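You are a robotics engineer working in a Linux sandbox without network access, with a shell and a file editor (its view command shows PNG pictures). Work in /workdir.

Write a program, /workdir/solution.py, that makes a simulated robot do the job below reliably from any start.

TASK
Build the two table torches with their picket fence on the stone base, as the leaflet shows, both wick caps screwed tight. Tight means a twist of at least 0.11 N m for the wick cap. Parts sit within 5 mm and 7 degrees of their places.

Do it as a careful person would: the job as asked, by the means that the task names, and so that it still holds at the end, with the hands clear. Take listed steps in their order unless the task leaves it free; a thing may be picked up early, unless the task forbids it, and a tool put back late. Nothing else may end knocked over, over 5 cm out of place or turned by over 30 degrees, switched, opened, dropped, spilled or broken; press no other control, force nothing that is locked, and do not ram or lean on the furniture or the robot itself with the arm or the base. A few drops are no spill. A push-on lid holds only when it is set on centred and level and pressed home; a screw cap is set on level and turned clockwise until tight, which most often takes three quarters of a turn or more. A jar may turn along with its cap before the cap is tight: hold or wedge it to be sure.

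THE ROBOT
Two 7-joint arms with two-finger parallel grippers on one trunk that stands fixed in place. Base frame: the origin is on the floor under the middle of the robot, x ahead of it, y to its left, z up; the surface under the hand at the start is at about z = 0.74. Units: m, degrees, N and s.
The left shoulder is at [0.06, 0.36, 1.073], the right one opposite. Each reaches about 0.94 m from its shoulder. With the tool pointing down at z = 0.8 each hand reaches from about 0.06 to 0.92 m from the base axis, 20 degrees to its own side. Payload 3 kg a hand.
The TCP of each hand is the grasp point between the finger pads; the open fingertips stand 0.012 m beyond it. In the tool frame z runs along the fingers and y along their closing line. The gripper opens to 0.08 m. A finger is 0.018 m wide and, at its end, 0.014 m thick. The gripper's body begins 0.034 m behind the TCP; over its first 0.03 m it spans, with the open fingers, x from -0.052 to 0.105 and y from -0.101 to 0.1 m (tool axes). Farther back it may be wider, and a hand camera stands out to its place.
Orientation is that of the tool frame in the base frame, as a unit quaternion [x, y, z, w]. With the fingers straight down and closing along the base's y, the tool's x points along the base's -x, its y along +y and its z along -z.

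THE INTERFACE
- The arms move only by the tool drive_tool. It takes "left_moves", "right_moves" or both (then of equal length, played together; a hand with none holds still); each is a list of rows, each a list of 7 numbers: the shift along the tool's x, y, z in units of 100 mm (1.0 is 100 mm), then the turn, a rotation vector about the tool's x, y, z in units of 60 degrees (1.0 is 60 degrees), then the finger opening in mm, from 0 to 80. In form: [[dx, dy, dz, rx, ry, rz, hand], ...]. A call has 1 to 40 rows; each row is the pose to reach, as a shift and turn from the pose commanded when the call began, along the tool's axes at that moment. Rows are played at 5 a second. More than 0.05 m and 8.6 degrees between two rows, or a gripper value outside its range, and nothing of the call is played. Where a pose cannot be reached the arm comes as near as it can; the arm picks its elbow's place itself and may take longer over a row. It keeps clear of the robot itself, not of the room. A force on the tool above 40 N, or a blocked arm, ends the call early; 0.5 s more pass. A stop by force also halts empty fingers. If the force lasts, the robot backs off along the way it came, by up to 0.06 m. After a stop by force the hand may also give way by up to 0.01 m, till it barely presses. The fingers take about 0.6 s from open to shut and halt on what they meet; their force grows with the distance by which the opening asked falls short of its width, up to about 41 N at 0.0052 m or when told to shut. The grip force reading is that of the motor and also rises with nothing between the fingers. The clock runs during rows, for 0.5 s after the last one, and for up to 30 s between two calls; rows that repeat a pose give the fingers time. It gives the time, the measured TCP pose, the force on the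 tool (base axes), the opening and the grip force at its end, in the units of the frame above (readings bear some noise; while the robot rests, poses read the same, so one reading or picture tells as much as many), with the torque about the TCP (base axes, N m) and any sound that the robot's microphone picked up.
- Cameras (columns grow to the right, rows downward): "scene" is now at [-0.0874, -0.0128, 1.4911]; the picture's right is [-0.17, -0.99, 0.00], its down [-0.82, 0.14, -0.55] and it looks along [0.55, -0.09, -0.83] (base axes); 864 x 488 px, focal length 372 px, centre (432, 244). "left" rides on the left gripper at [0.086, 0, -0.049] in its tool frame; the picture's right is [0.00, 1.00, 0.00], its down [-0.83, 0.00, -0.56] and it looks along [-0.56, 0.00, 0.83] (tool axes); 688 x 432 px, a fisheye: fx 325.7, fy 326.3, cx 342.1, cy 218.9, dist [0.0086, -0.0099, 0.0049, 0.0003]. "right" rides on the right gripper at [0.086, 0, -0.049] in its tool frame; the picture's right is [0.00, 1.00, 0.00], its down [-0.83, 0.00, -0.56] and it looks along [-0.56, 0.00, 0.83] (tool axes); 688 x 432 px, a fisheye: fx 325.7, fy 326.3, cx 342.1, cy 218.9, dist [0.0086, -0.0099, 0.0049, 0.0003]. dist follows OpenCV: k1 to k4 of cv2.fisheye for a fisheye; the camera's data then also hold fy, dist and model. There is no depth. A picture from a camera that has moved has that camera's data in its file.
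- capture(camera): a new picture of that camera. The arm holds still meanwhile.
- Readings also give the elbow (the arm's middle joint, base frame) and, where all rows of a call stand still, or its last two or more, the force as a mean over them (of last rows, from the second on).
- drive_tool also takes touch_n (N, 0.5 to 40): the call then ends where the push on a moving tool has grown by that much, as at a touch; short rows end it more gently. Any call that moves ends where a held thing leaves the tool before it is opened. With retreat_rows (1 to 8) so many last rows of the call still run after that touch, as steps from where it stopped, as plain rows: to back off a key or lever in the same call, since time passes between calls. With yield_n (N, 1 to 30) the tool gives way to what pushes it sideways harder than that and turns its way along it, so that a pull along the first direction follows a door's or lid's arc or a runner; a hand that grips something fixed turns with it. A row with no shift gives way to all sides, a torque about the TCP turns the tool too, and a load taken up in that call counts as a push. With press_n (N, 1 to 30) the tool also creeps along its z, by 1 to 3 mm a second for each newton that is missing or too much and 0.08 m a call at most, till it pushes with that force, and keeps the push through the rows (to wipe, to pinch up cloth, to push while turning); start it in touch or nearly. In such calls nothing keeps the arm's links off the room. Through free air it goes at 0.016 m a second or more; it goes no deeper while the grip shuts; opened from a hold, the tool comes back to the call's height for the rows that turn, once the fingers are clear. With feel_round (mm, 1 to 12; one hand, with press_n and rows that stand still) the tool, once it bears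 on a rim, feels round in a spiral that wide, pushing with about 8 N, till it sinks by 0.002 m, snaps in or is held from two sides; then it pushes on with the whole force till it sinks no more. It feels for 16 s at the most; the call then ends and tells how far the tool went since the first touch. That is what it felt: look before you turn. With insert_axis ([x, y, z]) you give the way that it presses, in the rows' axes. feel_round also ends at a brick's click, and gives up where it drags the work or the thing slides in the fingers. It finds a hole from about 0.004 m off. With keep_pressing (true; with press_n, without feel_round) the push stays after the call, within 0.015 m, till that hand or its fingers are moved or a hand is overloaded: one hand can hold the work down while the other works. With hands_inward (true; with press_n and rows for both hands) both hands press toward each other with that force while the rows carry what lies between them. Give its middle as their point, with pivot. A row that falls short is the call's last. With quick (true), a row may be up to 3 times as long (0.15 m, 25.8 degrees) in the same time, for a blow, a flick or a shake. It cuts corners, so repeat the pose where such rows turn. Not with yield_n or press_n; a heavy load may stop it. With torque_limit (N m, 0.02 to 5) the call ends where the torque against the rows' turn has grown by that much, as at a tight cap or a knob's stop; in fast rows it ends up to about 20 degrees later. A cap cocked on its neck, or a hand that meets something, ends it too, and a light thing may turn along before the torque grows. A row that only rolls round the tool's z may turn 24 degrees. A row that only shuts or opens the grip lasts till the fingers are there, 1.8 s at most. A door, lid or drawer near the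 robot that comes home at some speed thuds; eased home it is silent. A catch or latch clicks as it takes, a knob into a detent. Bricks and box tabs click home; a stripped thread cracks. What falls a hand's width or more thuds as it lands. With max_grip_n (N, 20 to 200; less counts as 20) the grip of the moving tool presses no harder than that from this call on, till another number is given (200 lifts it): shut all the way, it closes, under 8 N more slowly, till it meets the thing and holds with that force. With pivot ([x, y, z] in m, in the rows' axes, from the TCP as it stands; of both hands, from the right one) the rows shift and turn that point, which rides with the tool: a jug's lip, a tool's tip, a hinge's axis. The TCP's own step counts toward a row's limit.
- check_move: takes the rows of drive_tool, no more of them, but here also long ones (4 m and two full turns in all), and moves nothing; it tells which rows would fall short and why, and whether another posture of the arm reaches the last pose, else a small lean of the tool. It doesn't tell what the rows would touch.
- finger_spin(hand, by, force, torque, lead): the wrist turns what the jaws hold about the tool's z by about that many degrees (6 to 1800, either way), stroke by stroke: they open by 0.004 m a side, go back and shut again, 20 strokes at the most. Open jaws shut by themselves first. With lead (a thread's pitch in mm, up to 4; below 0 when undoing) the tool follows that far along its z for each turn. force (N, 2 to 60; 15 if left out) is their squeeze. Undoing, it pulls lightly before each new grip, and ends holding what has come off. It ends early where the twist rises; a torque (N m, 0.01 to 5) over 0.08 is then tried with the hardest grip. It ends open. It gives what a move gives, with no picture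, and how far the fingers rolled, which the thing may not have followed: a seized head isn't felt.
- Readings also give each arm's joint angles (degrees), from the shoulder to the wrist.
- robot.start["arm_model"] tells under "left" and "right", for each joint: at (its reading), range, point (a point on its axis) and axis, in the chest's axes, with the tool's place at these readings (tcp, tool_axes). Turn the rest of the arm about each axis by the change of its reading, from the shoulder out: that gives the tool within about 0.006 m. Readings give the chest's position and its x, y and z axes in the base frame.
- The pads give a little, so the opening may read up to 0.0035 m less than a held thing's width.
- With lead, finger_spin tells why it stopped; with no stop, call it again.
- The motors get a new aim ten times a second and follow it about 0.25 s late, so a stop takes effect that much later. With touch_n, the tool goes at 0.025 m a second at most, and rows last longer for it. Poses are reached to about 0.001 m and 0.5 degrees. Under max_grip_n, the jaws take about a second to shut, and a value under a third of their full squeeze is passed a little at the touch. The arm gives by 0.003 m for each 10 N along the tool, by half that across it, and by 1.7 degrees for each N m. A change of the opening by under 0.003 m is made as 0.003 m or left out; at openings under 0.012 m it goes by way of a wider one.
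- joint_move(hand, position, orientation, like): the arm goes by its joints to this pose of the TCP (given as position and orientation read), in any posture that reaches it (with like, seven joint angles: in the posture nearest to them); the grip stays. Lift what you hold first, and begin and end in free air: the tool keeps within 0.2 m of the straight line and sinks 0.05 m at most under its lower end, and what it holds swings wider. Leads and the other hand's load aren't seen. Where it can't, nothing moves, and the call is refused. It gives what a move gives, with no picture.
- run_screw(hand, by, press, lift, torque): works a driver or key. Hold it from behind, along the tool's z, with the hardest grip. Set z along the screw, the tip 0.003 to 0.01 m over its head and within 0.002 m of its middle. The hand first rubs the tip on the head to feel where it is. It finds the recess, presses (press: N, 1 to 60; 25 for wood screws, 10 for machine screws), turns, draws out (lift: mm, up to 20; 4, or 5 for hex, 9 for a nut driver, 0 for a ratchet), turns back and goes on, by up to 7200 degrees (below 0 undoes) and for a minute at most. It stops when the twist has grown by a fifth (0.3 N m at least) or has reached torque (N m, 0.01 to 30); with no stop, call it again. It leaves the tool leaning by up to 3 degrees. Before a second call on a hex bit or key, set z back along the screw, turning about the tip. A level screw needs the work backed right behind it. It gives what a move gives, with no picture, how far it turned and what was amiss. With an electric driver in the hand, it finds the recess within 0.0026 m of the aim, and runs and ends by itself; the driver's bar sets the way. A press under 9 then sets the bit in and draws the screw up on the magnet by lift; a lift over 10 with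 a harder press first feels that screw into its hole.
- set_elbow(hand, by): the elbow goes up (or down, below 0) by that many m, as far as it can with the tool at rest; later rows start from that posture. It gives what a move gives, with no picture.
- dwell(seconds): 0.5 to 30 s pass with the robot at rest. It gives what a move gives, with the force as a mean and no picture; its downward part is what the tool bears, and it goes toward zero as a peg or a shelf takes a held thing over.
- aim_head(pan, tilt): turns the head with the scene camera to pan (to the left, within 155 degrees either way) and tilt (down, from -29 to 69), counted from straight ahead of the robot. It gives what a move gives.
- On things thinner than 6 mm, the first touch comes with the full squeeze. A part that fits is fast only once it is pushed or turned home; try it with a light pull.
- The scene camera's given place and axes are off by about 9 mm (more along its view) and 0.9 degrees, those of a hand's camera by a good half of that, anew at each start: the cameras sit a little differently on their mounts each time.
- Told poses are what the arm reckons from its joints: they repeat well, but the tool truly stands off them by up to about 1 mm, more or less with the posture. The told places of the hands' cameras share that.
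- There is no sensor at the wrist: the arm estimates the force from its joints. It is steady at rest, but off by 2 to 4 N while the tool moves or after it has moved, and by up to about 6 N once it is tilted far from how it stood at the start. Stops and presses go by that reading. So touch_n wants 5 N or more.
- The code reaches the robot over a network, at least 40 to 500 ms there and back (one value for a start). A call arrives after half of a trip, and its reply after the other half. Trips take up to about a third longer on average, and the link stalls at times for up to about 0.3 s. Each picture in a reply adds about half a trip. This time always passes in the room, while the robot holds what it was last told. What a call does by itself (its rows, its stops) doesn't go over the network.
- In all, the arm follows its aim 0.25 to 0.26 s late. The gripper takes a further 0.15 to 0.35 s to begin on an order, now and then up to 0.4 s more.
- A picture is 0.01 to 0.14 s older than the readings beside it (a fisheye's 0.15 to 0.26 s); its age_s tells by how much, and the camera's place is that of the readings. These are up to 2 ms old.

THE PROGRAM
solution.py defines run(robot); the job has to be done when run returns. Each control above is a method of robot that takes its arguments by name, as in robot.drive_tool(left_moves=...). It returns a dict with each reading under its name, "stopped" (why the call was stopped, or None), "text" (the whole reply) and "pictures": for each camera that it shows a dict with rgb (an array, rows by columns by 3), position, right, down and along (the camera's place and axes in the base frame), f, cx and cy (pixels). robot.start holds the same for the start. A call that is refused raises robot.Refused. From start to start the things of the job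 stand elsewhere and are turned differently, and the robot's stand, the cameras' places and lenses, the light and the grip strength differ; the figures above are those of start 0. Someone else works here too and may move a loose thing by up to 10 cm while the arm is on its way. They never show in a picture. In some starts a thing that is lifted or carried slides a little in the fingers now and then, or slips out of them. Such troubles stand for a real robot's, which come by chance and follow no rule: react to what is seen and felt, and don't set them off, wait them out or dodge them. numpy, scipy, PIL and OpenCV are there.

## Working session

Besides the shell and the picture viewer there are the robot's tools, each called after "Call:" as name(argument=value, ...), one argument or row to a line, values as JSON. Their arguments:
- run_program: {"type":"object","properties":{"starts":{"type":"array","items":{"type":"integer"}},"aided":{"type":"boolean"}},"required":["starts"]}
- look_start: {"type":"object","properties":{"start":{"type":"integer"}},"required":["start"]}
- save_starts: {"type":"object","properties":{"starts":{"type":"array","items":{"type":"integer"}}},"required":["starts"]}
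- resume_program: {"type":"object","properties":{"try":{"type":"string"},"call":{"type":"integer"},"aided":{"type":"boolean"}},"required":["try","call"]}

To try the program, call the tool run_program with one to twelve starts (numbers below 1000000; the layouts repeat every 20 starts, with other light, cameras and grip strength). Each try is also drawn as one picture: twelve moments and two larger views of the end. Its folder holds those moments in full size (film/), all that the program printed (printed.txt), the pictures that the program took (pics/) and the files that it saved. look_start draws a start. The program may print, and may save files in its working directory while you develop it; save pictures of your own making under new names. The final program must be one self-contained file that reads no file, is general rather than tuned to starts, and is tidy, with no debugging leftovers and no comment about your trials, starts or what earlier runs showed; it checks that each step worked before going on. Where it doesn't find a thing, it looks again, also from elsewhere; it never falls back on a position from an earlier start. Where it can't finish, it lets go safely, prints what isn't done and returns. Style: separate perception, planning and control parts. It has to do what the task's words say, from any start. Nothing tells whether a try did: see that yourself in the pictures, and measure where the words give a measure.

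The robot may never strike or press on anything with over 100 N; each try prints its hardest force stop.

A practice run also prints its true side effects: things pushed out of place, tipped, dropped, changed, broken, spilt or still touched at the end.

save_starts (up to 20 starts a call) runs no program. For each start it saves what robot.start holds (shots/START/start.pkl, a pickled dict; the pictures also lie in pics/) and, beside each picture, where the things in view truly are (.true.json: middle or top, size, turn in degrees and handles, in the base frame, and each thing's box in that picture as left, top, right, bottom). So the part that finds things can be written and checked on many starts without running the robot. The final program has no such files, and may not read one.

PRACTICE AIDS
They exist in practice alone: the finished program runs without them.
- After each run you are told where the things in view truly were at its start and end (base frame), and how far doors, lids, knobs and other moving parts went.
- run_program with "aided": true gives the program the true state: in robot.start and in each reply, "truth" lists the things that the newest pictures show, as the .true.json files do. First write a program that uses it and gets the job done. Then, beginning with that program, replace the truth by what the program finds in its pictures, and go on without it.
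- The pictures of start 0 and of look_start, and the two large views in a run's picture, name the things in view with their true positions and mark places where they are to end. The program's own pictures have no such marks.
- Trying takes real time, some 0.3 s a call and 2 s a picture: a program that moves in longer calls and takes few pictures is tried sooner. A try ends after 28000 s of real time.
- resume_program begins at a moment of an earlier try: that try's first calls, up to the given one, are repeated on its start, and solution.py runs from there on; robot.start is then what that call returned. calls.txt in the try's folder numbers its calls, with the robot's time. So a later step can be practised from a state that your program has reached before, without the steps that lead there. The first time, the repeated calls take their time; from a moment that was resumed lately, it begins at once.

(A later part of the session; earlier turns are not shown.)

```bash
cd /workdir; cat src/10_head.py src/20_shapes.py src/30_view.py
```

```text
"""Builds the two table torches and their picket fence on the stone base.

The steps follow the leaflet: canes into the stone, fence over the canes, baskets on the
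canes, canisters into the baskets, wick caps on and tight. Lengths are in m, angles in
degrees. The parts of this file: shapes, perception, planning, control, the job.
"""
from collections import Counter
from copy import copy
from dataclasses import dataclass, replace
from functools import cached_property
from itertools import product

import cv2
import numpy as np
from scipy.ndimage import binary_erosion
from scipy.spatial import ConvexHull
from scipy.spatial.distance import cdist
from scipy.spatial.transform import Rotation

cv2.setNumThreads(1)

TABLE = 0.74
UP = np.array([0.0, 0.0, 1.0])


def placed(position, yaw=0.0):
    """The upright frame at a position, as a 4 x 4 matrix."""
    frame = np.eye(4)
    frame[:3, :3] = Rotation.from_euler("z", yaw, degrees=True).as_matrix()
    frame[:3, 3] = position
    return frame


def apply(frame, points):
    return np.asarray(points) @ frame[:3, :3].T + frame[:3, 3]


def yaw_of(frame):
    return np.degrees(np.arctan2(frame[1, 0], frame[0, 0]))


def lean_of(frame):
    return np.degrees(np.arccos(np.clip(frame[2, 2], -1, 1)))


def wrapped(angle):
    return (angle + 180) % 360 - 180


def length(vectors):
    return np.linalg.norm(vectors, axis=-1)


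# ======================================================================== shapes


def ring(radius, z, x=0.0, y=0.0, count=40):
    turn = np.linspace(0, 2 * np.pi, count, endpoint=False)
    return np.c_[x + radius * np.cos(turn), y + radius * np.sin(turn), np.full(count, z)]


def lathe(*profile):
    """A convex round body from (radius, height) pairs."""
    return np.concatenate([ring(radius, z) for radius, z in profile])


def block(xs, ys, zs):
    return np.array([(x, y, z) for x in xs for y in ys for z in zs], float)


def trace(corners, spacing):
    """Evenly spaced points and their directions along a closed line."""
    steps = np.roll(corners, -1, axis=0) - corners
    sizes = length(steps)
    ends = np.cumsum(sizes)
    at = np.arange(spacing / 2, ends[-1], spacing)
    i = np.searchsorted(ends, at)
    directions = steps[i] / sizes[i, None]
    return corners[i] + directions * (at - ends[i] + sizes[i])[:, None], directions


class Shape:
    """A thing as convex pieces, and further edges that show on it. Its origin is under its foot."""

    def __init__(self, colour, pieces, edges=(), spacing=0.002):
        self.colour, self.pieces, self.edges, self.spacing = colour, pieces, list(edges), spacing
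        self.faces = [np.unique(ConvexHull(piece).equations.round(7), axis=0) for piece in pieces]
        self.corners = np.concatenate(pieces)
        self.height = self.corners[:, 2].max()

    def distance(self, points):
        """About how far the points are outside the thing; below 0 inside."""
        return np.min([(points @ f[:, :3].T + f[:, 3]).max(axis=1) for f in self.faces], axis=0)

    @cached_property
    def balls(self):
        """Small balls (x, y, z, radius) that line the surface from within."""
        axes = [np.arange(low + 0.002, high, 0.008) for low, high in zip(self.corners.min(0), self.corners.max(0))]
        points = np.stack(np.meshgrid(*axes), axis=-1).reshape(-1, 3)
        sparse = np.unique(np.round(self.corners / 0.005), axis=0, return_index=True)[1]
        balls = np.r_[np.c_[points, -self.distance(points)], np.c_[self.corners[sparse], 0 * sparse]]
        return balls[(balls[:, 3] >= 0) & (balls[:, 3] < 0.008)]

    def hides(self, eye, points, skin=0.0004):
        """Which of the points lie behind the thing as seen from the eye."""
        hidden = np.zeros(len(points), bool)
        for faces in self.faces:
            rate = (points - eye) @ faces[:, :3].T
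            reach = -(faces[:, :3] @ eye + faces[:, 3] + skin) / np.where(rate == 0, 1e-12, rate)
            enters = np.where(rate < 0, reach, 0).max(axis=1)
            leaves = np.where(rate >= 0, reach, 1).min(axis=1)
            hidden |= enters < np.minimum(leaves, 1)
        return hidden

    def outline(self, eye):
        """Points and directions of the edges that can be seen from the eye."""
        along = self.corners.mean(axis=0) - eye
        axes = np.linalg.svd(along[None])[2]
        lines = list(self.edges)
        for piece in self.pieces:
            seen = (piece - eye) @ axes.T
            flat = (seen[:, 1:] / seen[:, :1]).astype(np.float32)
            lines.append(piece[cv2.convexHull(flat, returnPoints=False)[:, 0]])
        traces = [trace(line, self.spacing) for line in lines]
        points, directions = (np.concatenate(part) for part in zip(*traces))
        shown = ~self.hides(eye, points)
        return points[shown], directions[shown]


HOLE_Y = 0.07
STONE_TOP = 0.036
STONE_SHAPE = Shape(
    "sand", [block((-0.055, 0.055), (-0.12, 0.12), (0, STONE_TOP))],
    [block((-0.055, 0.055), (-0.12, 0.12), (STONE_TOP,))[[0, 1, 3, 2]]]
    + [ring(0.0106, STONE_TOP, y=y) for y in (-HOLE_Y, HOLE_Y)], spacing=0.003)


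CANE_SHAPE = Shape("bamboo", [lathe((0.0083, 0), (0.0099, 0.005), (0.0099, 0.135), (0.0083, 0.14))])

WALL_X = -0.019
PLATE_TOP = 0.008
FENCE_SHAPE = Shape(
    "white",
    [block((WALL_X, 0.019), (-0.095, 0.095), (0, PLATE_TOP)),
     block((WALL_X, -0.0155), (-0.095, 0.095), (0.046, 0.054))]
    + [np.r_[block((-0.023, WALL_X), (y - 0.009, y + 0.009), (0, 0.067)),
             block((-0.023, WALL_X), (y,), (0.078,))] for y in 0.028 * np.arange(-3, 4)],
    [ring(0.0116, PLATE_TOP, y=y) for y in (-HOLE_Y, HOLE_Y)], spacing=0.003)

BASKET_SHAPE = Shape(
    "wicker",
    [lathe((0.014, 0), (0.014, 0.02)), lathe((0.0157, 0.01), (0.0157, 0.019)),
     lathe((0.0145, 0.02), (0.0255, 0.046), (0.026, 0.081), (0.0235, 0.088))],
    [ring(0.0217, 0.088)])

CANISTER_SHAPE = Shape(
    "black",
    [lathe((0.0195, 0), (0.0205, 0.002), (0.0205, 0.052), (0.0188, 0.055)),
     lathe((0.0115, 0.05), (0.0115, 0.065))])

CAP_SHAPE = Shape(
    "copper",
    [lathe((0.0155, 0), (0.0155, 0.013), (0.015, 0.014)), lathe((0.004, 0.012), (0.004, 0.033))],
    spacing=0.0015)


@dataclass(frozen=True)
class Kind:
    """A kind of part and how it is handled. Heights count from the table."""
    name: str
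    shape: Shape
    grip: tuple
    width: float
    opening: float
    entry: float
    seat: float
    stands: float = 0.0
    round: bool = True


STONE = Kind("stone", STONE_SHAPE, (0, 0, 0), 0.11, 0, entry=0, seat=0, round=False)
CANE = Kind("cane", CANE_SHAPE, (0, 0, 0.124), 0.0192, 0.044, entry=STONE_TOP, seat=0.008, stands=0.006)
FENCE = Kind("fence", FENCE_SHAPE, (WALL_X, 0, 0.062), 0.0081, 0.034, entry=0.148, seat=STONE_TOP, round=False)
BASKET = Kind("basket", BASKET_SHAPE, (0, 0, 0.070), 0.052, 0.075, entry=0.148, seat=0.126)
CANISTER = Kind("canister", CANISTER_SHAPE, (0, 0, 0.057), 0.0406, 0.064, entry=0.214, seat=0.1715)
CAP = Kind("cap", CAP_SHAPE, (0, 0, 0.021), 0.031, 0.054, entry=0.2365, seat=0.2335)
PARTS = {CANE: 2, FENCE: 1, BASKET: 2, CANISTER: 2, CAP: 2}


@dataclass(eq=False)
class Thing:
    kind: Kind
    frame: np.ndarray

    @property
    def shape(self):
        return self.kind.shape

    @property
    def place(self):
        return self.frame[:3, 3]

    def balls(self):
        return np.c_[apply(self.frame, self.shape.balls[:, :3]), self.shape.balls[:, 3]]
# ======================================================================== perception


# Bounds on log(R/G), log(G/B) and log(G), each counted from the table's own colour.
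COLOURS = {
    "table": ((-0.15, 0.17), (-0.045, 0.11), (-1.6, 0.7)),
    "sand": ((0.22, 0.38), (-0.02, 0.17), (-0.85, 1.0)),
    "white": ((0.07, 0.28), (-0.24, -0.02), (-0.65, 1.2)),
    "bamboo": ((0.27, 0.50), (0.18, 0.60), (-1.0, 0.6)),
    "wicker": ((0.25, 0.53), (-0.08, 0.42), (-3.5, -0.35)),
    "black": ((0.05, 0.30), (-0.28, -0.04), (-2.5, -0.7)),
    "copper": ((0.36, 0.85), (0.05, 0.70), (-1.3, 0.7)),
    "orange": ((0.90, 2.00), (-0.05, 0.70), (-1.8, 0.4)),
}
BIT = {name: 1 << i for i, name in enumerate(COLOURS)}
FINGER_ROW = 305


class View:
    """One picture, with the place and lens of its camera."""

    def __init__(self, picture, tool=None, hiders=()):
        self.rgb = np.ascontiguousarray(picture["rgb"], np.uint8)
        self.told = np.eye(4)
        self.told[:3, :3] = np.array([picture["right"], picture["down"], picture["along"]]).T
        self.told[:3, 3] = picture["position"]
        self.focal = np.array([picture["f"], picture.get("fy", picture["f"])])
        self.centre = np.array([picture["cx"], picture["cy"]])
        self.fisheye = picture.get("dist")
        self.tool, self.hiders = tool, list(hiders)
        self.clear = np.ones(self.rgb.shape[:2], np.uint8)
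        if tool is not None:
            self.clear[FINGER_ROW:] = 0
        self.correct(np.zeros(6))

    @cached_property
    def colours(self):
        """For each pixel, the bits of the colours that it may have."""
        red, green, blue = cv2.split(np.log(cv2.GaussianBlur(self.rgb.astype(np.float32), (0, 0), 1) + 6))
        tones = cv2.merge([red - green, green - blue, green])
        table = (tones[..., 0] < -0.12) & (tones[..., 1] > 0.06)
        if table.any():
            tones -= np.median(tones[table], axis=0)
        bits = sum(cv2.inRange(tones, *np.transpose(bounds)) & BIT[name] for name, bounds in COLOURS.items())
        bits[self.rgb[..., 0] > 248] = BIT["sand"] | BIT["white"] | BIT["copper"] | BIT["bamboo"]
        return bits

    def without(self, things):
        """A copy of this view that does not show the things."""
        view = copy(self)
        view.clear = self.clear.copy()
        for thing in things:
            for piece in thing.shape.pieces:
                pixels = self.project(apply(thing.frame, piece))
                if self.shows(pixels).any():
                    cv2.fillConvexPoly(view.clear, cv2.convexHull(pixels.astype(np.int32)), 0)
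        view.clear = cv2.erode(view.clear, np.ones((7, 7), np.uint8))
        return view

    def colours_at(self, points):
        """The colour bits at the points, and which of the points are in clear view."""
        pixels = self.project(points)
        shown = self.shows(pixels)
        columns, rows = np.moveaxis(np.rint(pixels * shown[..., None]).astype(int), -1, 0)
        shown &= self.clear[rows, columns] > 0
        return self.colours[rows, columns] * shown, shown

    def correct(self, mount):
        """Takes the camera to sit on its mount by this shift and turn (rad) otherwise than told."""
        self.frame = self.told @ nudge(mount)
        self.eye = self.frame[:3, 3]

    def project(self, points):
        """Pixels of points in the base frame; far outside the picture for points behind it."""
        seen = (points - self.eye.astype(points.dtype)) @ self.frame[:3, :3].astype(points.dtype)
        across, depth = seen[..., :2], seen[..., 2]
        if self.fisheye is None:
            scale = 1 / np.maximum(depth, 1e-4)
        else:
            radius = np.hypot(across[..., 0], across[..., 1]) + 1e-9
            angle = np.arctan2(radius, depth)
            scale = angle * np.polyval([*self.fisheye[::-1], 1], np.minimum(angle**2, 2)) / radius
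        return (across * scale[..., None] * self.focal + self.centre).astype(points.dtype)

    def shows(self, pixels, border=2):
        size = np.array(self.rgb.shape[1::-1])
        inside = ((pixels >= border) & (pixels < size - 1 - border)).all(axis=-1)
        if self.fisheye is not None:
            inside &= length((pixels - self.centre) / self.focal) < 1.05
        return inside

    def edge_strength(self, pixels, normals, reach):
        """How sharply the colour changes at each half pixel along the normals."""
        steps = np.arange(-2 * reach - 2, 2 * reach + 3) / 2
        spots = pixels[:, None] + steps[:, None] * normals[:, None]
        along = normals[:, None, ::-1] * [1, -1]
        image = cv2.GaussianBlur(self.rgb.astype(np.float32), (0, 0), 0.6)
        colour = sum(sample(image, spots + k * along) for k in (-1, 0, 1)) / 3
        change = length(colour[:, 4:] - colour[:, :-4])
        level = length(colour[:, 4:] + colour[:, :-4]) / 2
        return change / np.sqrt(level + 30) * self.shows(spots[:, 2:-2])


def sample(image, pixels):
    return cv2.remap(image, pixels.astype(np.float32), None, cv2.INTER_LINEAR)


def nudge(change):
    """The frame for a small shift and turn (rad)."""
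    frame = np.eye(4)
    frame[:3, :3] = Rotation.from_rotvec(change[3:]).as_matrix()
    frame[:3, 3] = change[:3]
    return frame
```

```bash
cd /workdir; cat src/35_fit.py src/40_search.py
```

```text
@dataclass
class Fit:
    frame: np.ndarray
    support: float
    mount: np.ndarray


def edge_rows(shape, frame, view, hiders):
    """The shape's outline in a view: pixels, normals, and how far they move along the normals
    as the thing (6 columns) or the camera (6 more) is nudged."""
    points, directions = shape.outline(apply(np.linalg.inv(frame), view.eye))
    world = apply(frame, points)
    pixels = view.project(world)
    tangents = view.project(apply(frame, points + 1e-4 * directions)) - pixels
    keep = view.shows(pixels) & (length(tangents) > 0.02 / length(world - view.eye))
    for other, place in [*hiders, *view.hiders]:
        back = np.linalg.inv(place)
        keep &= ~other.hides(apply(back, view.eye), apply(back, world), skin=-0.001)
    world, pixels, tangents = world[keep], pixels[keep], tangents[keep]
    normals = tangents[:, ::-1] * [1, -1] / length(tangents)[:, None]
    slope = np.stack([((view.project(world + 1e-5 * axis) - pixels) * normals).sum(axis=1) / 1e-5
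                      for axis in np.eye(3)], axis=1)
    columns = [np.c_[slope @ f[:3, :3], np.cross(world - f[:3, 3], slope) @ f[:3, :3]]
               for f in (frame, view.frame)]
    return pixels, normals, np.c_[columns[0], -columns[1]]


def vote(strength, slopes, slack):
    """Of many trial nudges, the one that lays the outline on the most edges."""
    reach = strength.shape[1] // 2
    score = cv2.GaussianBlur(np.minimum(strength, 2.5), (0, 1), 2.0)
    rows = np.arange(len(score))
    random = np.random.default_rng(0)
    best = np.zeros(len(slack))
    for spread in (1.0, 0.4, 0.15):
        trials = best + random.normal(size=(500, len(slack))) * slack * spread
        trials[0] = best
        moves = np.clip(np.rint(2 * trials @ slopes.T).astype(int), -reach, reach) + reach
        unlikely = 0.01 * ((trials / np.maximum(slack, 1e-9)) ** 2).sum(axis=1)
        best = trials[(score[rows, moves].mean(axis=1) - unlikely).argmax()]
    return best


def nearest_edges(strength, spread):
    """For each row the offset in pixels of the strong edge near its middle, and its strength."""
    offsets = (np.arange(strength.shape[1]) - strength.shape[1] // 2) / 2
    left, middle, right = strength[:, :-2], strength[:, 1:-1], strength[:, 2:]
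    peaks = np.where((middle >= left) & (middle > right), middle, 0)
    rows = np.arange(len(peaks))
    i = (peaks * np.exp(-0.5 * (offsets[1:-1] / spread) ** 2)).argmax(axis=1)
    left, middle, right = left[rows, i], middle[rows, i], right[rows, i]
    between = (right - left) / np.maximum(2 * (2 * middle - left - right), 1e-6)
    return offsets[1:-1][i] + np.clip(between, -0.5, 0.5) / 2, peaks[rows, i]


def fit_outline(shape, frame, views, slack, hiders=(), in_hand=False, mount_slack=(0,) * 6):
    """Moves the shape from a guessed frame until its outline lies on the edges in the views.

    slack tells how far off the guess may be: shifts along and turns about the shape's own axes.
    With in_hand the frame counts from the tool. With mount_slack the camera is fitted too.
    """
    slack = np.r_[slack, mount_slack] * np.tile([1, 1, 1, *[np.pi / 180] * 3], 2)
    change, support = np.zeros(12), 0.0
    for spread in (None, 2.5, 1.5, 1.0, 1.0):
        now = frame @ nudge(change[:6])
        rows = []
        for view in views:
            if any(mount_slack):
                view.correct(change[6:])
            rows.append(edge_rows(shape, view.tool @ now if in_hand else now, view, hiders))
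        slopes = np.concatenate([row[2] for row in rows])
        if len(slopes) < 20:
            return Fit(frame, 0.0, np.zeros(6))
        reach = 6 if spread else int(np.clip(3 * length(slopes * slack).max(), 6, 60))
        strength = np.concatenate([view.edge_strength(*row[:2], reach)
                                   for view, row in zip(views, rows) if len(row[0])])
        if spread is None:
            change = vote(strength, slopes, slack)
            continue
        offsets, peaks = nearest_edges(strength, 1.5 * spread)
        step, scaled = np.zeros(12), slopes * slack
        for _ in range(5):
            misses = offsets - slopes @ step
            weights = np.minimum(peaks, 1.5) / (1 + (1.5 * misses / spread) ** 2) ** 2 / 6
            pull = scaled.T @ (weights * offsets) - change / np.maximum(slack, 1e-9)
            step = slack * np.linalg.solve(scaled.T * weights @ scaled + np.eye(12), pull)
        change = change + step
        support = np.mean((np.abs(misses) < 1.2) & (peaks > 0.5))
    return Fit(frame @ nudge(change[:6]), support, change[6:])


CELL = 0.005
LEVEL = 0.01
PARASOL_RIM = TABLE + 0.28


class Volume:
    """What colours the views show for each cell of a box of space over the table."""

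    def __init__(self, views, middle, reach, height):
        xs, ys = (np.arange(c - r, c + r, CELL, dtype=np.float32) for c, r in zip(middle, reach))
        self.ground = np.stack(np.meshgrid(xs, ys, indexing="ij"), axis=-1)
        self.heights = np.arange(LEVEL / 2, height, LEVEL)
        self.bits = np.zeros((len(views), len(self.heights), len(xs), len(ys)), np.uint8)
        self.seen = np.zeros(self.bits.shape[1:], np.uint8)
        for k, height in enumerate(self.heights):
            points = np.dstack([self.ground, np.full(self.seen[k].shape, TABLE + height, np.float32)])
            for i, view in enumerate(views):
                self.bits[i, k], shown = view.colours_at(points)
                self.seen[k] += shown

    def count(self, colour):
        return (self.bits & BIT[colour] > 0).sum(axis=0, dtype=np.uint8)

    def share(self, colour):
        return self.count(colour) / np.maximum(self.seen, 1).astype(np.float32)

    def table(self):
        """Which cells lie over the table."""
        green = cv2.morphologyEx(np.uint8(self.share("table")[0] > 0.5), cv2.MORPH_OPEN, np.ones((5, 5), np.uint8))
        mask = np.zeros_like(green)
        if green.any():
            cv2.fillConvexPoly(mask, cv2.convexHull(cv2.findNonZero(green)), 1)
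        return mask > 0

    def matches(self, shape, yaws, foot=0.0, count=4):
        """The frames at which the shape is most filled with its colour and has the table around it."""
        contrast = self.share(shape.colour) - self.share("table")
        radius = length(shape.corners[:, :2]).max()
        half = int(radius / CELL) + 4
        steps = np.arange(-half, half + 1) * CELL
        levels = np.flatnonzero(self.heights < foot + shape.height + 0.015)
        z, x, y = np.meshgrid(self.heights[levels] - foot, steps, steps, indexing="ij")
        distance = shape.distance(np.c_[x.ravel(), y.ravel(), z.ravel()]).reshape(x.shape)
        inside = np.clip(0.5 - distance / CELL, 0, 1)
        around = (distance > 0.005) & (distance < 0.016)
        weights = inside / inside.sum() - 0.8 * around / around.sum()
        scores = np.zeros((len(yaws), *self.ground.shape[:2]), np.float32)
        for score, yaw in zip(scores, yaws):
            turn = cv2.getRotationMatrix2D((half, half), float(yaw), 1)
            for k in levels:
                score += cv2.filter2D(contrast[k], -1, cv2.warpAffine(weights[k], turn, weights[k].shape))
        scores[:, ~self.table()] = -1
        found = []
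        for _ in range(count):
            i, *cell = np.unravel_index(scores.argmax(), scores.shape)
            place = self.ground[tuple(cell)]
            found.append((float(scores.max()), placed([*place, TABLE + foot], yaws[i])))
            alike = np.abs(wrapped(np.asarray(yaws) - yaws[i])) < 45
            scores[alike[:, None, None] & (length(self.ground - place) < 0.035)] = -1
        return found

    def clutter(self):
        """Points on whatever stands on the table: where no view sees through to the table's top."""
        solid = np.logical_and.accumulate(self.count("table") == 0, axis=0)
        solid &= binary_erosion(self.table(), iterations=3)
        solid = (solid & (self.seen >= 2))[:, ::2, ::2]
        k, i, j = np.nonzero(solid & ~binary_erosion(solid, border_value=1))
        return np.c_[self.ground[2 * i, 2 * j], TABLE + self.heights[k]]


def parasol_points(views):
    """Points on the rim of the parasol that reaches over the table, and on its canopy."""
    xs, ys = np.meshgrid(np.arange(0.3, 1.4, CELL), np.arange(-0.7, 0.9, CELL))
    plane = np.dstack([xs, ys, np.full(xs.shape, PARASOL_RIM)])
    orange = sum(view.colours_at(plane)[0] & BIT["orange"] > 0 for view in views)
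    inner = cv2.morphologyEx(np.uint8(orange > 0), cv2.MORPH_OPEN, np.ones((9, 9), np.uint8)) > 0
    if not inner.any():
        return np.zeros((0, 3))
    corners = plane[inner][ConvexHull(plane[inner][:, :2]).vertices]
    rim, directions = trace(corners, 0.012)
    return np.concatenate([rim + rise * (np.cross(UP, directions) + UP) for rise in (0, 0.02, 0.04, 0.06)])
```

```bash
cd /workdir; cat src/60_body.py src/65_plan.py
```

```text
# ======================================================================== planning

DOWN = np.diag([-1.0, 1.0, -1.0])
STEP, TURN = 0.047, 8.2
JOINT_MARGIN = 8


@dataclass(frozen=True, eq=False)
class Stance:
    """A pose of the tool. The camera looks toward yaw, and pitch tips the fingers that way."""
    place: np.ndarray
    yaw: float = 0.0
    pitch: float = 0.0

    @cached_property
    def frame(self):
        frame = placed(self.place, self.yaw)
        frame[:3, :3] = frame[:3, :3] @ Rotation.from_euler("y", -self.pitch, degrees=True).as_matrix() @ DOWN
        return frame

    def at(self, height):
        return replace(self, place=np.r_[self.place[:2], height])

    def raised(self, rise):
        return self.at(self.place[2] + rise)


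def glide(start, end, step=STEP, turn=TURN):
    """Frames on the straight way from one frame to another, without the first."""
    shift = end[:3, 3] - start[:3, 3]
    twist = Rotation.from_matrix(start[:3, :3].T @ end[:3, :3]).as_rotvec()
    count = int(np.ceil(max(length(shift) / step, np.degrees(length(twist)) / turn, 1e-6)))
    shares = np.arange(1, count + 1)[:, None] / count
    frames = np.tile(start, (count, 1, 1))
    frames[:, :3, 3] += shares * shift
    frames[:, :3, :3] = start[:3, :3] @ Rotation.from_rotvec(shares * twist).as_matrix()
    return list(frames)


def route(stances, start=None):
    """Frames on the way through the stances, turning the way their yaws count."""
    frames = [stances[0].frame if start is None else start]
    for a, b in zip(stances, stances[1:]):
        legs = max(1, int(np.ceil(abs(b.yaw - a.yaw) / 90)))
        for share in np.arange(1, legs + 1) / legs:
            mix = [x + share * (y - x) for x, y in ((a.place, b.place), (a.yaw, b.yaw), (a.pitch, b.pitch))]
            frames += glide(frames[-1], Stance(*mix).frame)
    return frames[1:]


def hand_boxes(opening, fingers=True):
    """The hand as boxes in the tool's frame: pairs of a frame and half sizes."""
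    spans = [((-0.033, 0.033), (-0.102, 0.102), (-0.130, -0.034)),
             ((-0.052, 0.000), (-0.018, 0.018), (-0.105, -0.034)),
             ((-0.046, 0.046), (-0.085, 0.085), (-0.160, -0.100)),
             ((0.000, 0.110), (-0.023, 0.023), (-0.115, -0.063))]
    for side in (-1, 1) if fingers else ():
        inner = side * opening / 2
        spans += [((-0.009, 0.009), (inner, inner + side * 0.016), (-0.012, 0.0135)),
                  ((-0.011, 0.011), (inner, inner + side * 0.028), (-0.036, -0.012))]
    camera = nudge(np.array([0.0925, 0, -0.0585, 0, np.radians(-34), 0]))
    return [(placed(np.mean(span, axis=1)), np.ptp(span, axis=1) / 2) for span in spans] + [
        (camera, np.array([0.022, 0.022, 0.012]))]


class Kinematics:
    """One arm's joints, and how they follow the tool: by the least change at each step."""

    def __init__(self, start, hand):
        model = start["arm_model"][hand]
        chest, origin = np.array(start["chest axes"]).T, np.array(start["chest position"])
        self.rest, self.range = np.array(model["at"]), np.array(model["range"])
        self.points = np.array(model["point"]) @ chest.T + origin
        self.axes = np.array(model["axis"]) @ chest.T
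        self.axes /= length(self.axes)[:, None]
        self.crosses = np.cross(np.eye(3), self.axes[:, None])
        self.tool = placed(chest @ model["tcp"] + origin)
        self.tool[:3, :3] = Rotation.from_matrix(chest @ np.array(model["tool_axes"]).T).as_matrix()

    def forward(self, joints):
        """The tool's frame, and a point and the axis of each joint."""
        angles = np.radians(joints - self.rest)[:, None, None]
        turns = np.eye(3) + np.sin(angles) * self.crosses + (1 - np.cos(angles)) * self.crosses @ self.crosses
        links = np.tile(np.eye(4), (7, 1, 1))
        links[:, :3, :3] = turns
        links[:, :3, 3] = self.points - np.einsum("nij,nj->ni", turns, self.points)
        for i in range(1, 7):
            links[i] = links[i - 1] @ links[i]
        points = np.einsum("nij,nj->ni", links[:, :3, :3], self.points) + links[:, :3, 3]
        return links[6] @ self.tool, points, np.einsum("nij,nj->ni", links[:, :3, :3], self.axes)

    def follow(self, joints, frames):
        """The joints at each of the frames, or None where the arm would not get there."""
        postures, (low, high) = [], self.range.T
        for frame in frames:
            free = np.ones((7, 1))
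            for _ in range(5):
                tool, points, axes = self.forward(joints)
                turn = frame[:3, :3] @ tool[:3, :3].T
                miss = np.r_[frame[:3, 3] - tool[:3, 3], (turn - turn.T)[[2, 0, 1], [1, 2, 0]] / 2]
                if length(miss) < 0.002:
                    break
                rates = free * np.c_[np.cross(axes, tool[:3, 3] - points), axes]
                joints = joints + np.degrees(rates @ np.linalg.solve(rates.T @ rates + 1e-5 * np.eye(6), miss))
                if not low[6] <= joints[6] <= high[6]:
                    joints[6], free[6] = np.clip(joints[6], low[6], high[6]), 0
            if length(miss) >= 0.002 or self.room(joints)[:6].min() < JOINT_MARGIN or joints[3] < 45:
                return None
            postures.append(joints)
        return postures

    def room(self, joints):
        return np.minimum(joints - self.range[:, 0], self.range[:, 1] - joints)

    def reaches(self, frame):
        """A quick test that the pose is not too far from the shoulder."""
        along = frame[:3, 2]
        flange = frame[:3, 3] - 0.207 * along - self.points[0]
        return np.hypot(flange @ along, length(np.cross(flange, along)) - 0.088) < 0.71

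    def body(self, joints):
        """The tool's frame, and the arm from the elbow to the flange as balls (x, y, z, radius)."""
        tool, points, axes = self.forward(joints)
        elbow, wrist = points[3], points[4]
        balls = [np.r_[elbow + share * (wrist - elbow), radius]
                 for share, radius in ((0.3, 0.08), (0.55, 0.085), (0.8, 0.08), (1, 0.06))]
        for side in (-1, 1):
            balls += [np.r_[elbow + side * 0.06 * axes[3], 0.06], np.r_[wrist + side * 0.08 * axes[5], 0.05]]
        balls += [np.r_[apply(tool, (0, 0, -back)), 0.048] for back in (0.17, 0.21, 0.25)]
        return tool, np.array(balls)


class Obstacles:
    """What the robot keeps clear of: balls (x, y, z, radius), the table and the walls at its sides."""

    def __init__(self, balls, sides):
        self.balls, self.sides = balls, sides
        self.high = balls[balls[:, 2] + balls[:, 3] > TABLE + 0.12]

    def from_hand(self, frame, boxes):
        near = self.balls[length(self.balls[:, :3] - frame[:3, 3]) - self.balls[:, 3] < 0.21]
        gaps = [0.1]
        for box, half in boxes:
            box = frame @ box
            extent = np.abs(box[:3, :3]) @ half
            gaps += [box[1, 3] - extent[1] - self.sides[0], self.sides[1] - box[1, 3] - extent[1],
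                     (box[2, 3] - extent[2] - TABLE) * (1 if half[0] > 0.02 else 5)]
            if len(near):
                outside = np.abs((near[:, :3] - box[:3, 3]) @ box[:3, :3]) - half
                gaps.append((length(np.maximum(outside, 0)) - near[:, 3]).min())
        return min(gaps)

    def from_arm(self, balls):
        gaps = [(balls[:, 1] - balls[:, 3] - self.sides[0]).min(), (self.sides[1] - balls[:, 1] - balls[:, 3]).min()]
        if len(self.high):
            gaps.append((cdist(balls[:, :3], self.high[:, :3]) - balls[:, 3:] - self.high[:, 3]).min())
        return min(gaps)
SIDES = {"left": 1, "right": -1}
TRAVEL_Z = 1.055
HOVER = 0.085
HOLD_Z = TABLE + 0.225
SCREW_Z = TABLE + CAP.seat + 0.021
TIGHTEST_GAP = 0.003
HOLD_WAY = 0.07
# Bearings at which a level hand can take a canister, each with a posture of the arm near it.
FROM_SIDE, FROM_FRONT = (20, 10, -10, 135, 100, 85, -150), (60, 42, -30, 95, -143, 43, -185)
HOLDS = ((90, FROM_SIDE), (75, FROM_SIDE), (12, FROM_FRONT), (4, FROM_FRONT))


def park_stance(hand, stone):
    return Stance(np.array([min(stone[0] + 0.02, 0.55), stone[1] + 0.35 * SIDES[hand], 1.08]))


def gap_cost(gap):
    return np.inf if gap < TIGHTEST_GAP else 4 * max(0.0, 1 - gap / 0.025) ** 2


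@dataclass
class Transfer:
    """How one hand takes a thing to its goal; the lists are the stances of the ways through the air."""
    hand: str
    grasp: Stance
    release: Stance
    to_grasp: list
    to_release: list
    to_park: list
    cost: float


@dataclass
class Screwing:
    """How one hand holds a canister, lying level, while the other turns its cap from above."""
    holder: str
    postures: list
    ready: Stance
    turner: str
    grip: Stance


class Planner:
    """Chooses hands, grips and ways, by playing them through on the arms' kinematics."""

    def __init__(self, arms, world):
        self.world = world
        self.kinematics = {hand: arm.kinematics for hand, arm in arms.items()}
        self.park = {hand: arm.park for hand, arm in arms.items()}
        self.parked = {hand: arm.parked for hand, arm in arms.items()}

    def obstacles(self, hand, things):
        other = opposite(hand)
        gripper = [np.r_[self.park[other].place + (0, y, 0.07), 0.05] for y in (-0.06, 0, 0.06)]
        balls = [self.world.room, self.kinematics[other].body(self.parked[other])[1], gripper]
        return Obstacles(np.concatenate(balls + [thing.balls() for thing in things]), self.world.sides)

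    def play(self, hand, joints, stances, obstacles, boxes):
        """The cost of going through the stances, and the joints at their end."""
        postures = self.kinematics[hand].follow(joints, route(stances))
        return (np.inf, None) if postures is None else (self.cost(hand, postures, obstacles, boxes), postures[-1])

    def cost(self, hand, postures, obstacles, boxes):
        kinematics, gap = self.kinematics[hand], np.inf
        for joints in postures:
            tool, balls = kinematics.body(joints)
            gap = min(gap, obstacles.from_arm(balls), obstacles.from_hand(tool, boxes))
        return gap_cost(gap) + max(0.0, 1 - kinematics.room(np.array(postures))[:, 6].min() / JOINT_MARGIN)

    def fly(self, hand, joints, start, ends, obstacles, boxes):
        """The better way from a stance to those in ends: straight, or round by the robot's side."""
        nearest = min(start.place[0], ends[0].place[0], self.world.stone.place[0] - 0.05)
        detour = [replace(stance, place=np.r_[nearest, stance.place[1:]]) for stance in (start, ends[0])]
        best = (np.inf, None, None)
        for extra, via in ((0.0, []), (0.2, detour)):
            if best[0] > extra:
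                cost, reached = self.play(hand, joints, [start, *via, *ends], obstacles, boxes)
                best = min(best, (cost + extra, reached, [*via, ends[0]]), key=lambda way: way[0])
        return best

    def stances(self, hand, kind, frame, pitch, obstacles, boxes):
        """The stances in which the hand can have the thing at this frame, each with its cost."""
        yaws = range(-225, 226, 15) if kind.round else yaw_of(frame) + np.arange(-450, 451, 180)
        for yaw in yaws:
            stance = Stance(apply(frame, kind.grip), yaw, pitch)
            if -120 < -SIDES[hand] * yaw < 230 and self.kinematics[hand].reaches(stance.at(TRAVEL_Z).frame):
                cost = gap_cost(min(obstacles.from_hand(stance.raised(rise).frame, boxes) for rise in (0, 0.04)))
                if cost < np.inf:
                    yield cost + abs(yaw) / 400, stance

    def transfer(self, thing, goal, others):
        """The best way to take the thing to the goal frame past the other things, or None."""
        kind = thing.kind
        open_hand, body = hand_boxes(kind.opening + 0.004), hand_boxes(0, fingers=False)
        obstacles = {hand: self.obstacles(hand, others) for hand in SIDES}
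        options = []
        for hand, pitch in product(SIDES, (0, 12, -12, 24, -24)):
            basic = abs(pitch) / 20 + length(thing.place - self.park[hand].place)
            grasps = list(self.stances(hand, kind, thing.frame, pitch, obstacles[hand], open_hand))
            releases = list(self.stances(hand, kind, goal, pitch, obstacles[hand], body)) if grasps else []
            for (first, grasp), (second, release) in product(grasps, releases):
                turn = release.yaw - grasp.yaw
                if kind.round or abs(wrapped(turn - yaw_of(goal) + yaw_of(thing.frame))) < 1:
                    rest = basic + abs(turn) / 800
                    options.append((first + second + rest, rest, hand, grasp, release))
        best, approaches, failures = None, {}, Counter()
        for least, rest, hand, grasp, release in sorted(options, key=lambda option: option[0]):
            if best and least >= best.cost - 0.1:
                break
            if grasp not in approaches:
                approaches[grasp] = self.fly(hand, self.parked[hand], self.park[hand],
                                             self.dip(grasp), obstacles[hand], open_hand)
            first, joints, to_grasp = approaches[grasp]
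            cost = rest + first + (abs(grasp.yaw) + abs(release.yaw)) / 400
            if cost >= (best.cost if best else np.inf) or failures[release] > 1:
                continue
            second, joints, to_release = self.fly(hand, joints, to_grasp[-1], self.dip(release), obstacles[hand], body)
            if second < np.inf:
                third, _, to_park = self.fly(hand, joints, to_release[-1], [self.park[hand]], obstacles[hand], open_hand)
                cost += second + third
            failures[release] += 1
            if second < np.inf and cost < (best.cost if best else np.inf):
                best = Transfer(hand, grasp, release, to_grasp, to_release, to_park, cost)
        return best

    @staticmethod
    def dip(stance):
        above = stance.at(TRAVEL_Z)
        return [above, stance.raised(0.03), stance, above]

    def screwing(self, place, others):
        """The best way to hold the canister at this place and turn its cap, or None."""
        best, least, body = None, np.inf, hand_boxes(0, fingers=False)
        for holder, (bearing, like) in product(SIDES, HOLDS):
            turner, yaw = opposite(holder), -SIDES[holder] * bearing
            kinematics, obstacles = self.kinematics[holder], self.obstacles(holder, others)
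            hold = Stance(np.r_[place[:2], HOLD_Z], yaw, 90)
            ready = replace(hold, place=hold.place - HOLD_WAY * hold.frame[:3, 2])
            high = ready.raised(0.16)
            postures = kinematics.follow(np.array(like, float), glide(kinematics.forward(like)[0], high.frame))
            if postures is None:
                continue
            swing = np.linspace(self.parked[holder], postures[-1], 25)
            grip = Stance(np.r_[place[:2], SCREW_Z], yaw - SIDES[turner] * 120)
            strokes = [replace(grip, yaw=grip.yaw + turn) for turn in (-45, 45)]
            cost = (abs(bearing - 90) / 30 + self.cost(holder, swing, obstacles, body)
                    + self.play(holder, swing[-1], [high, ready, hold], obstacles, body)[0]
                    + self.play(turner, self.parked[turner], [self.park[turner], grip.raised(0.045), grip, *strokes],
                                self.obstacles(turner, others), body)[0])
            if cost < least:
                best, least = Screwing(holder, list(swing[::8]), ready, turner, grip), cost
        return best


def opposite(hand):
    return "left" if hand == "right" else "right"
```

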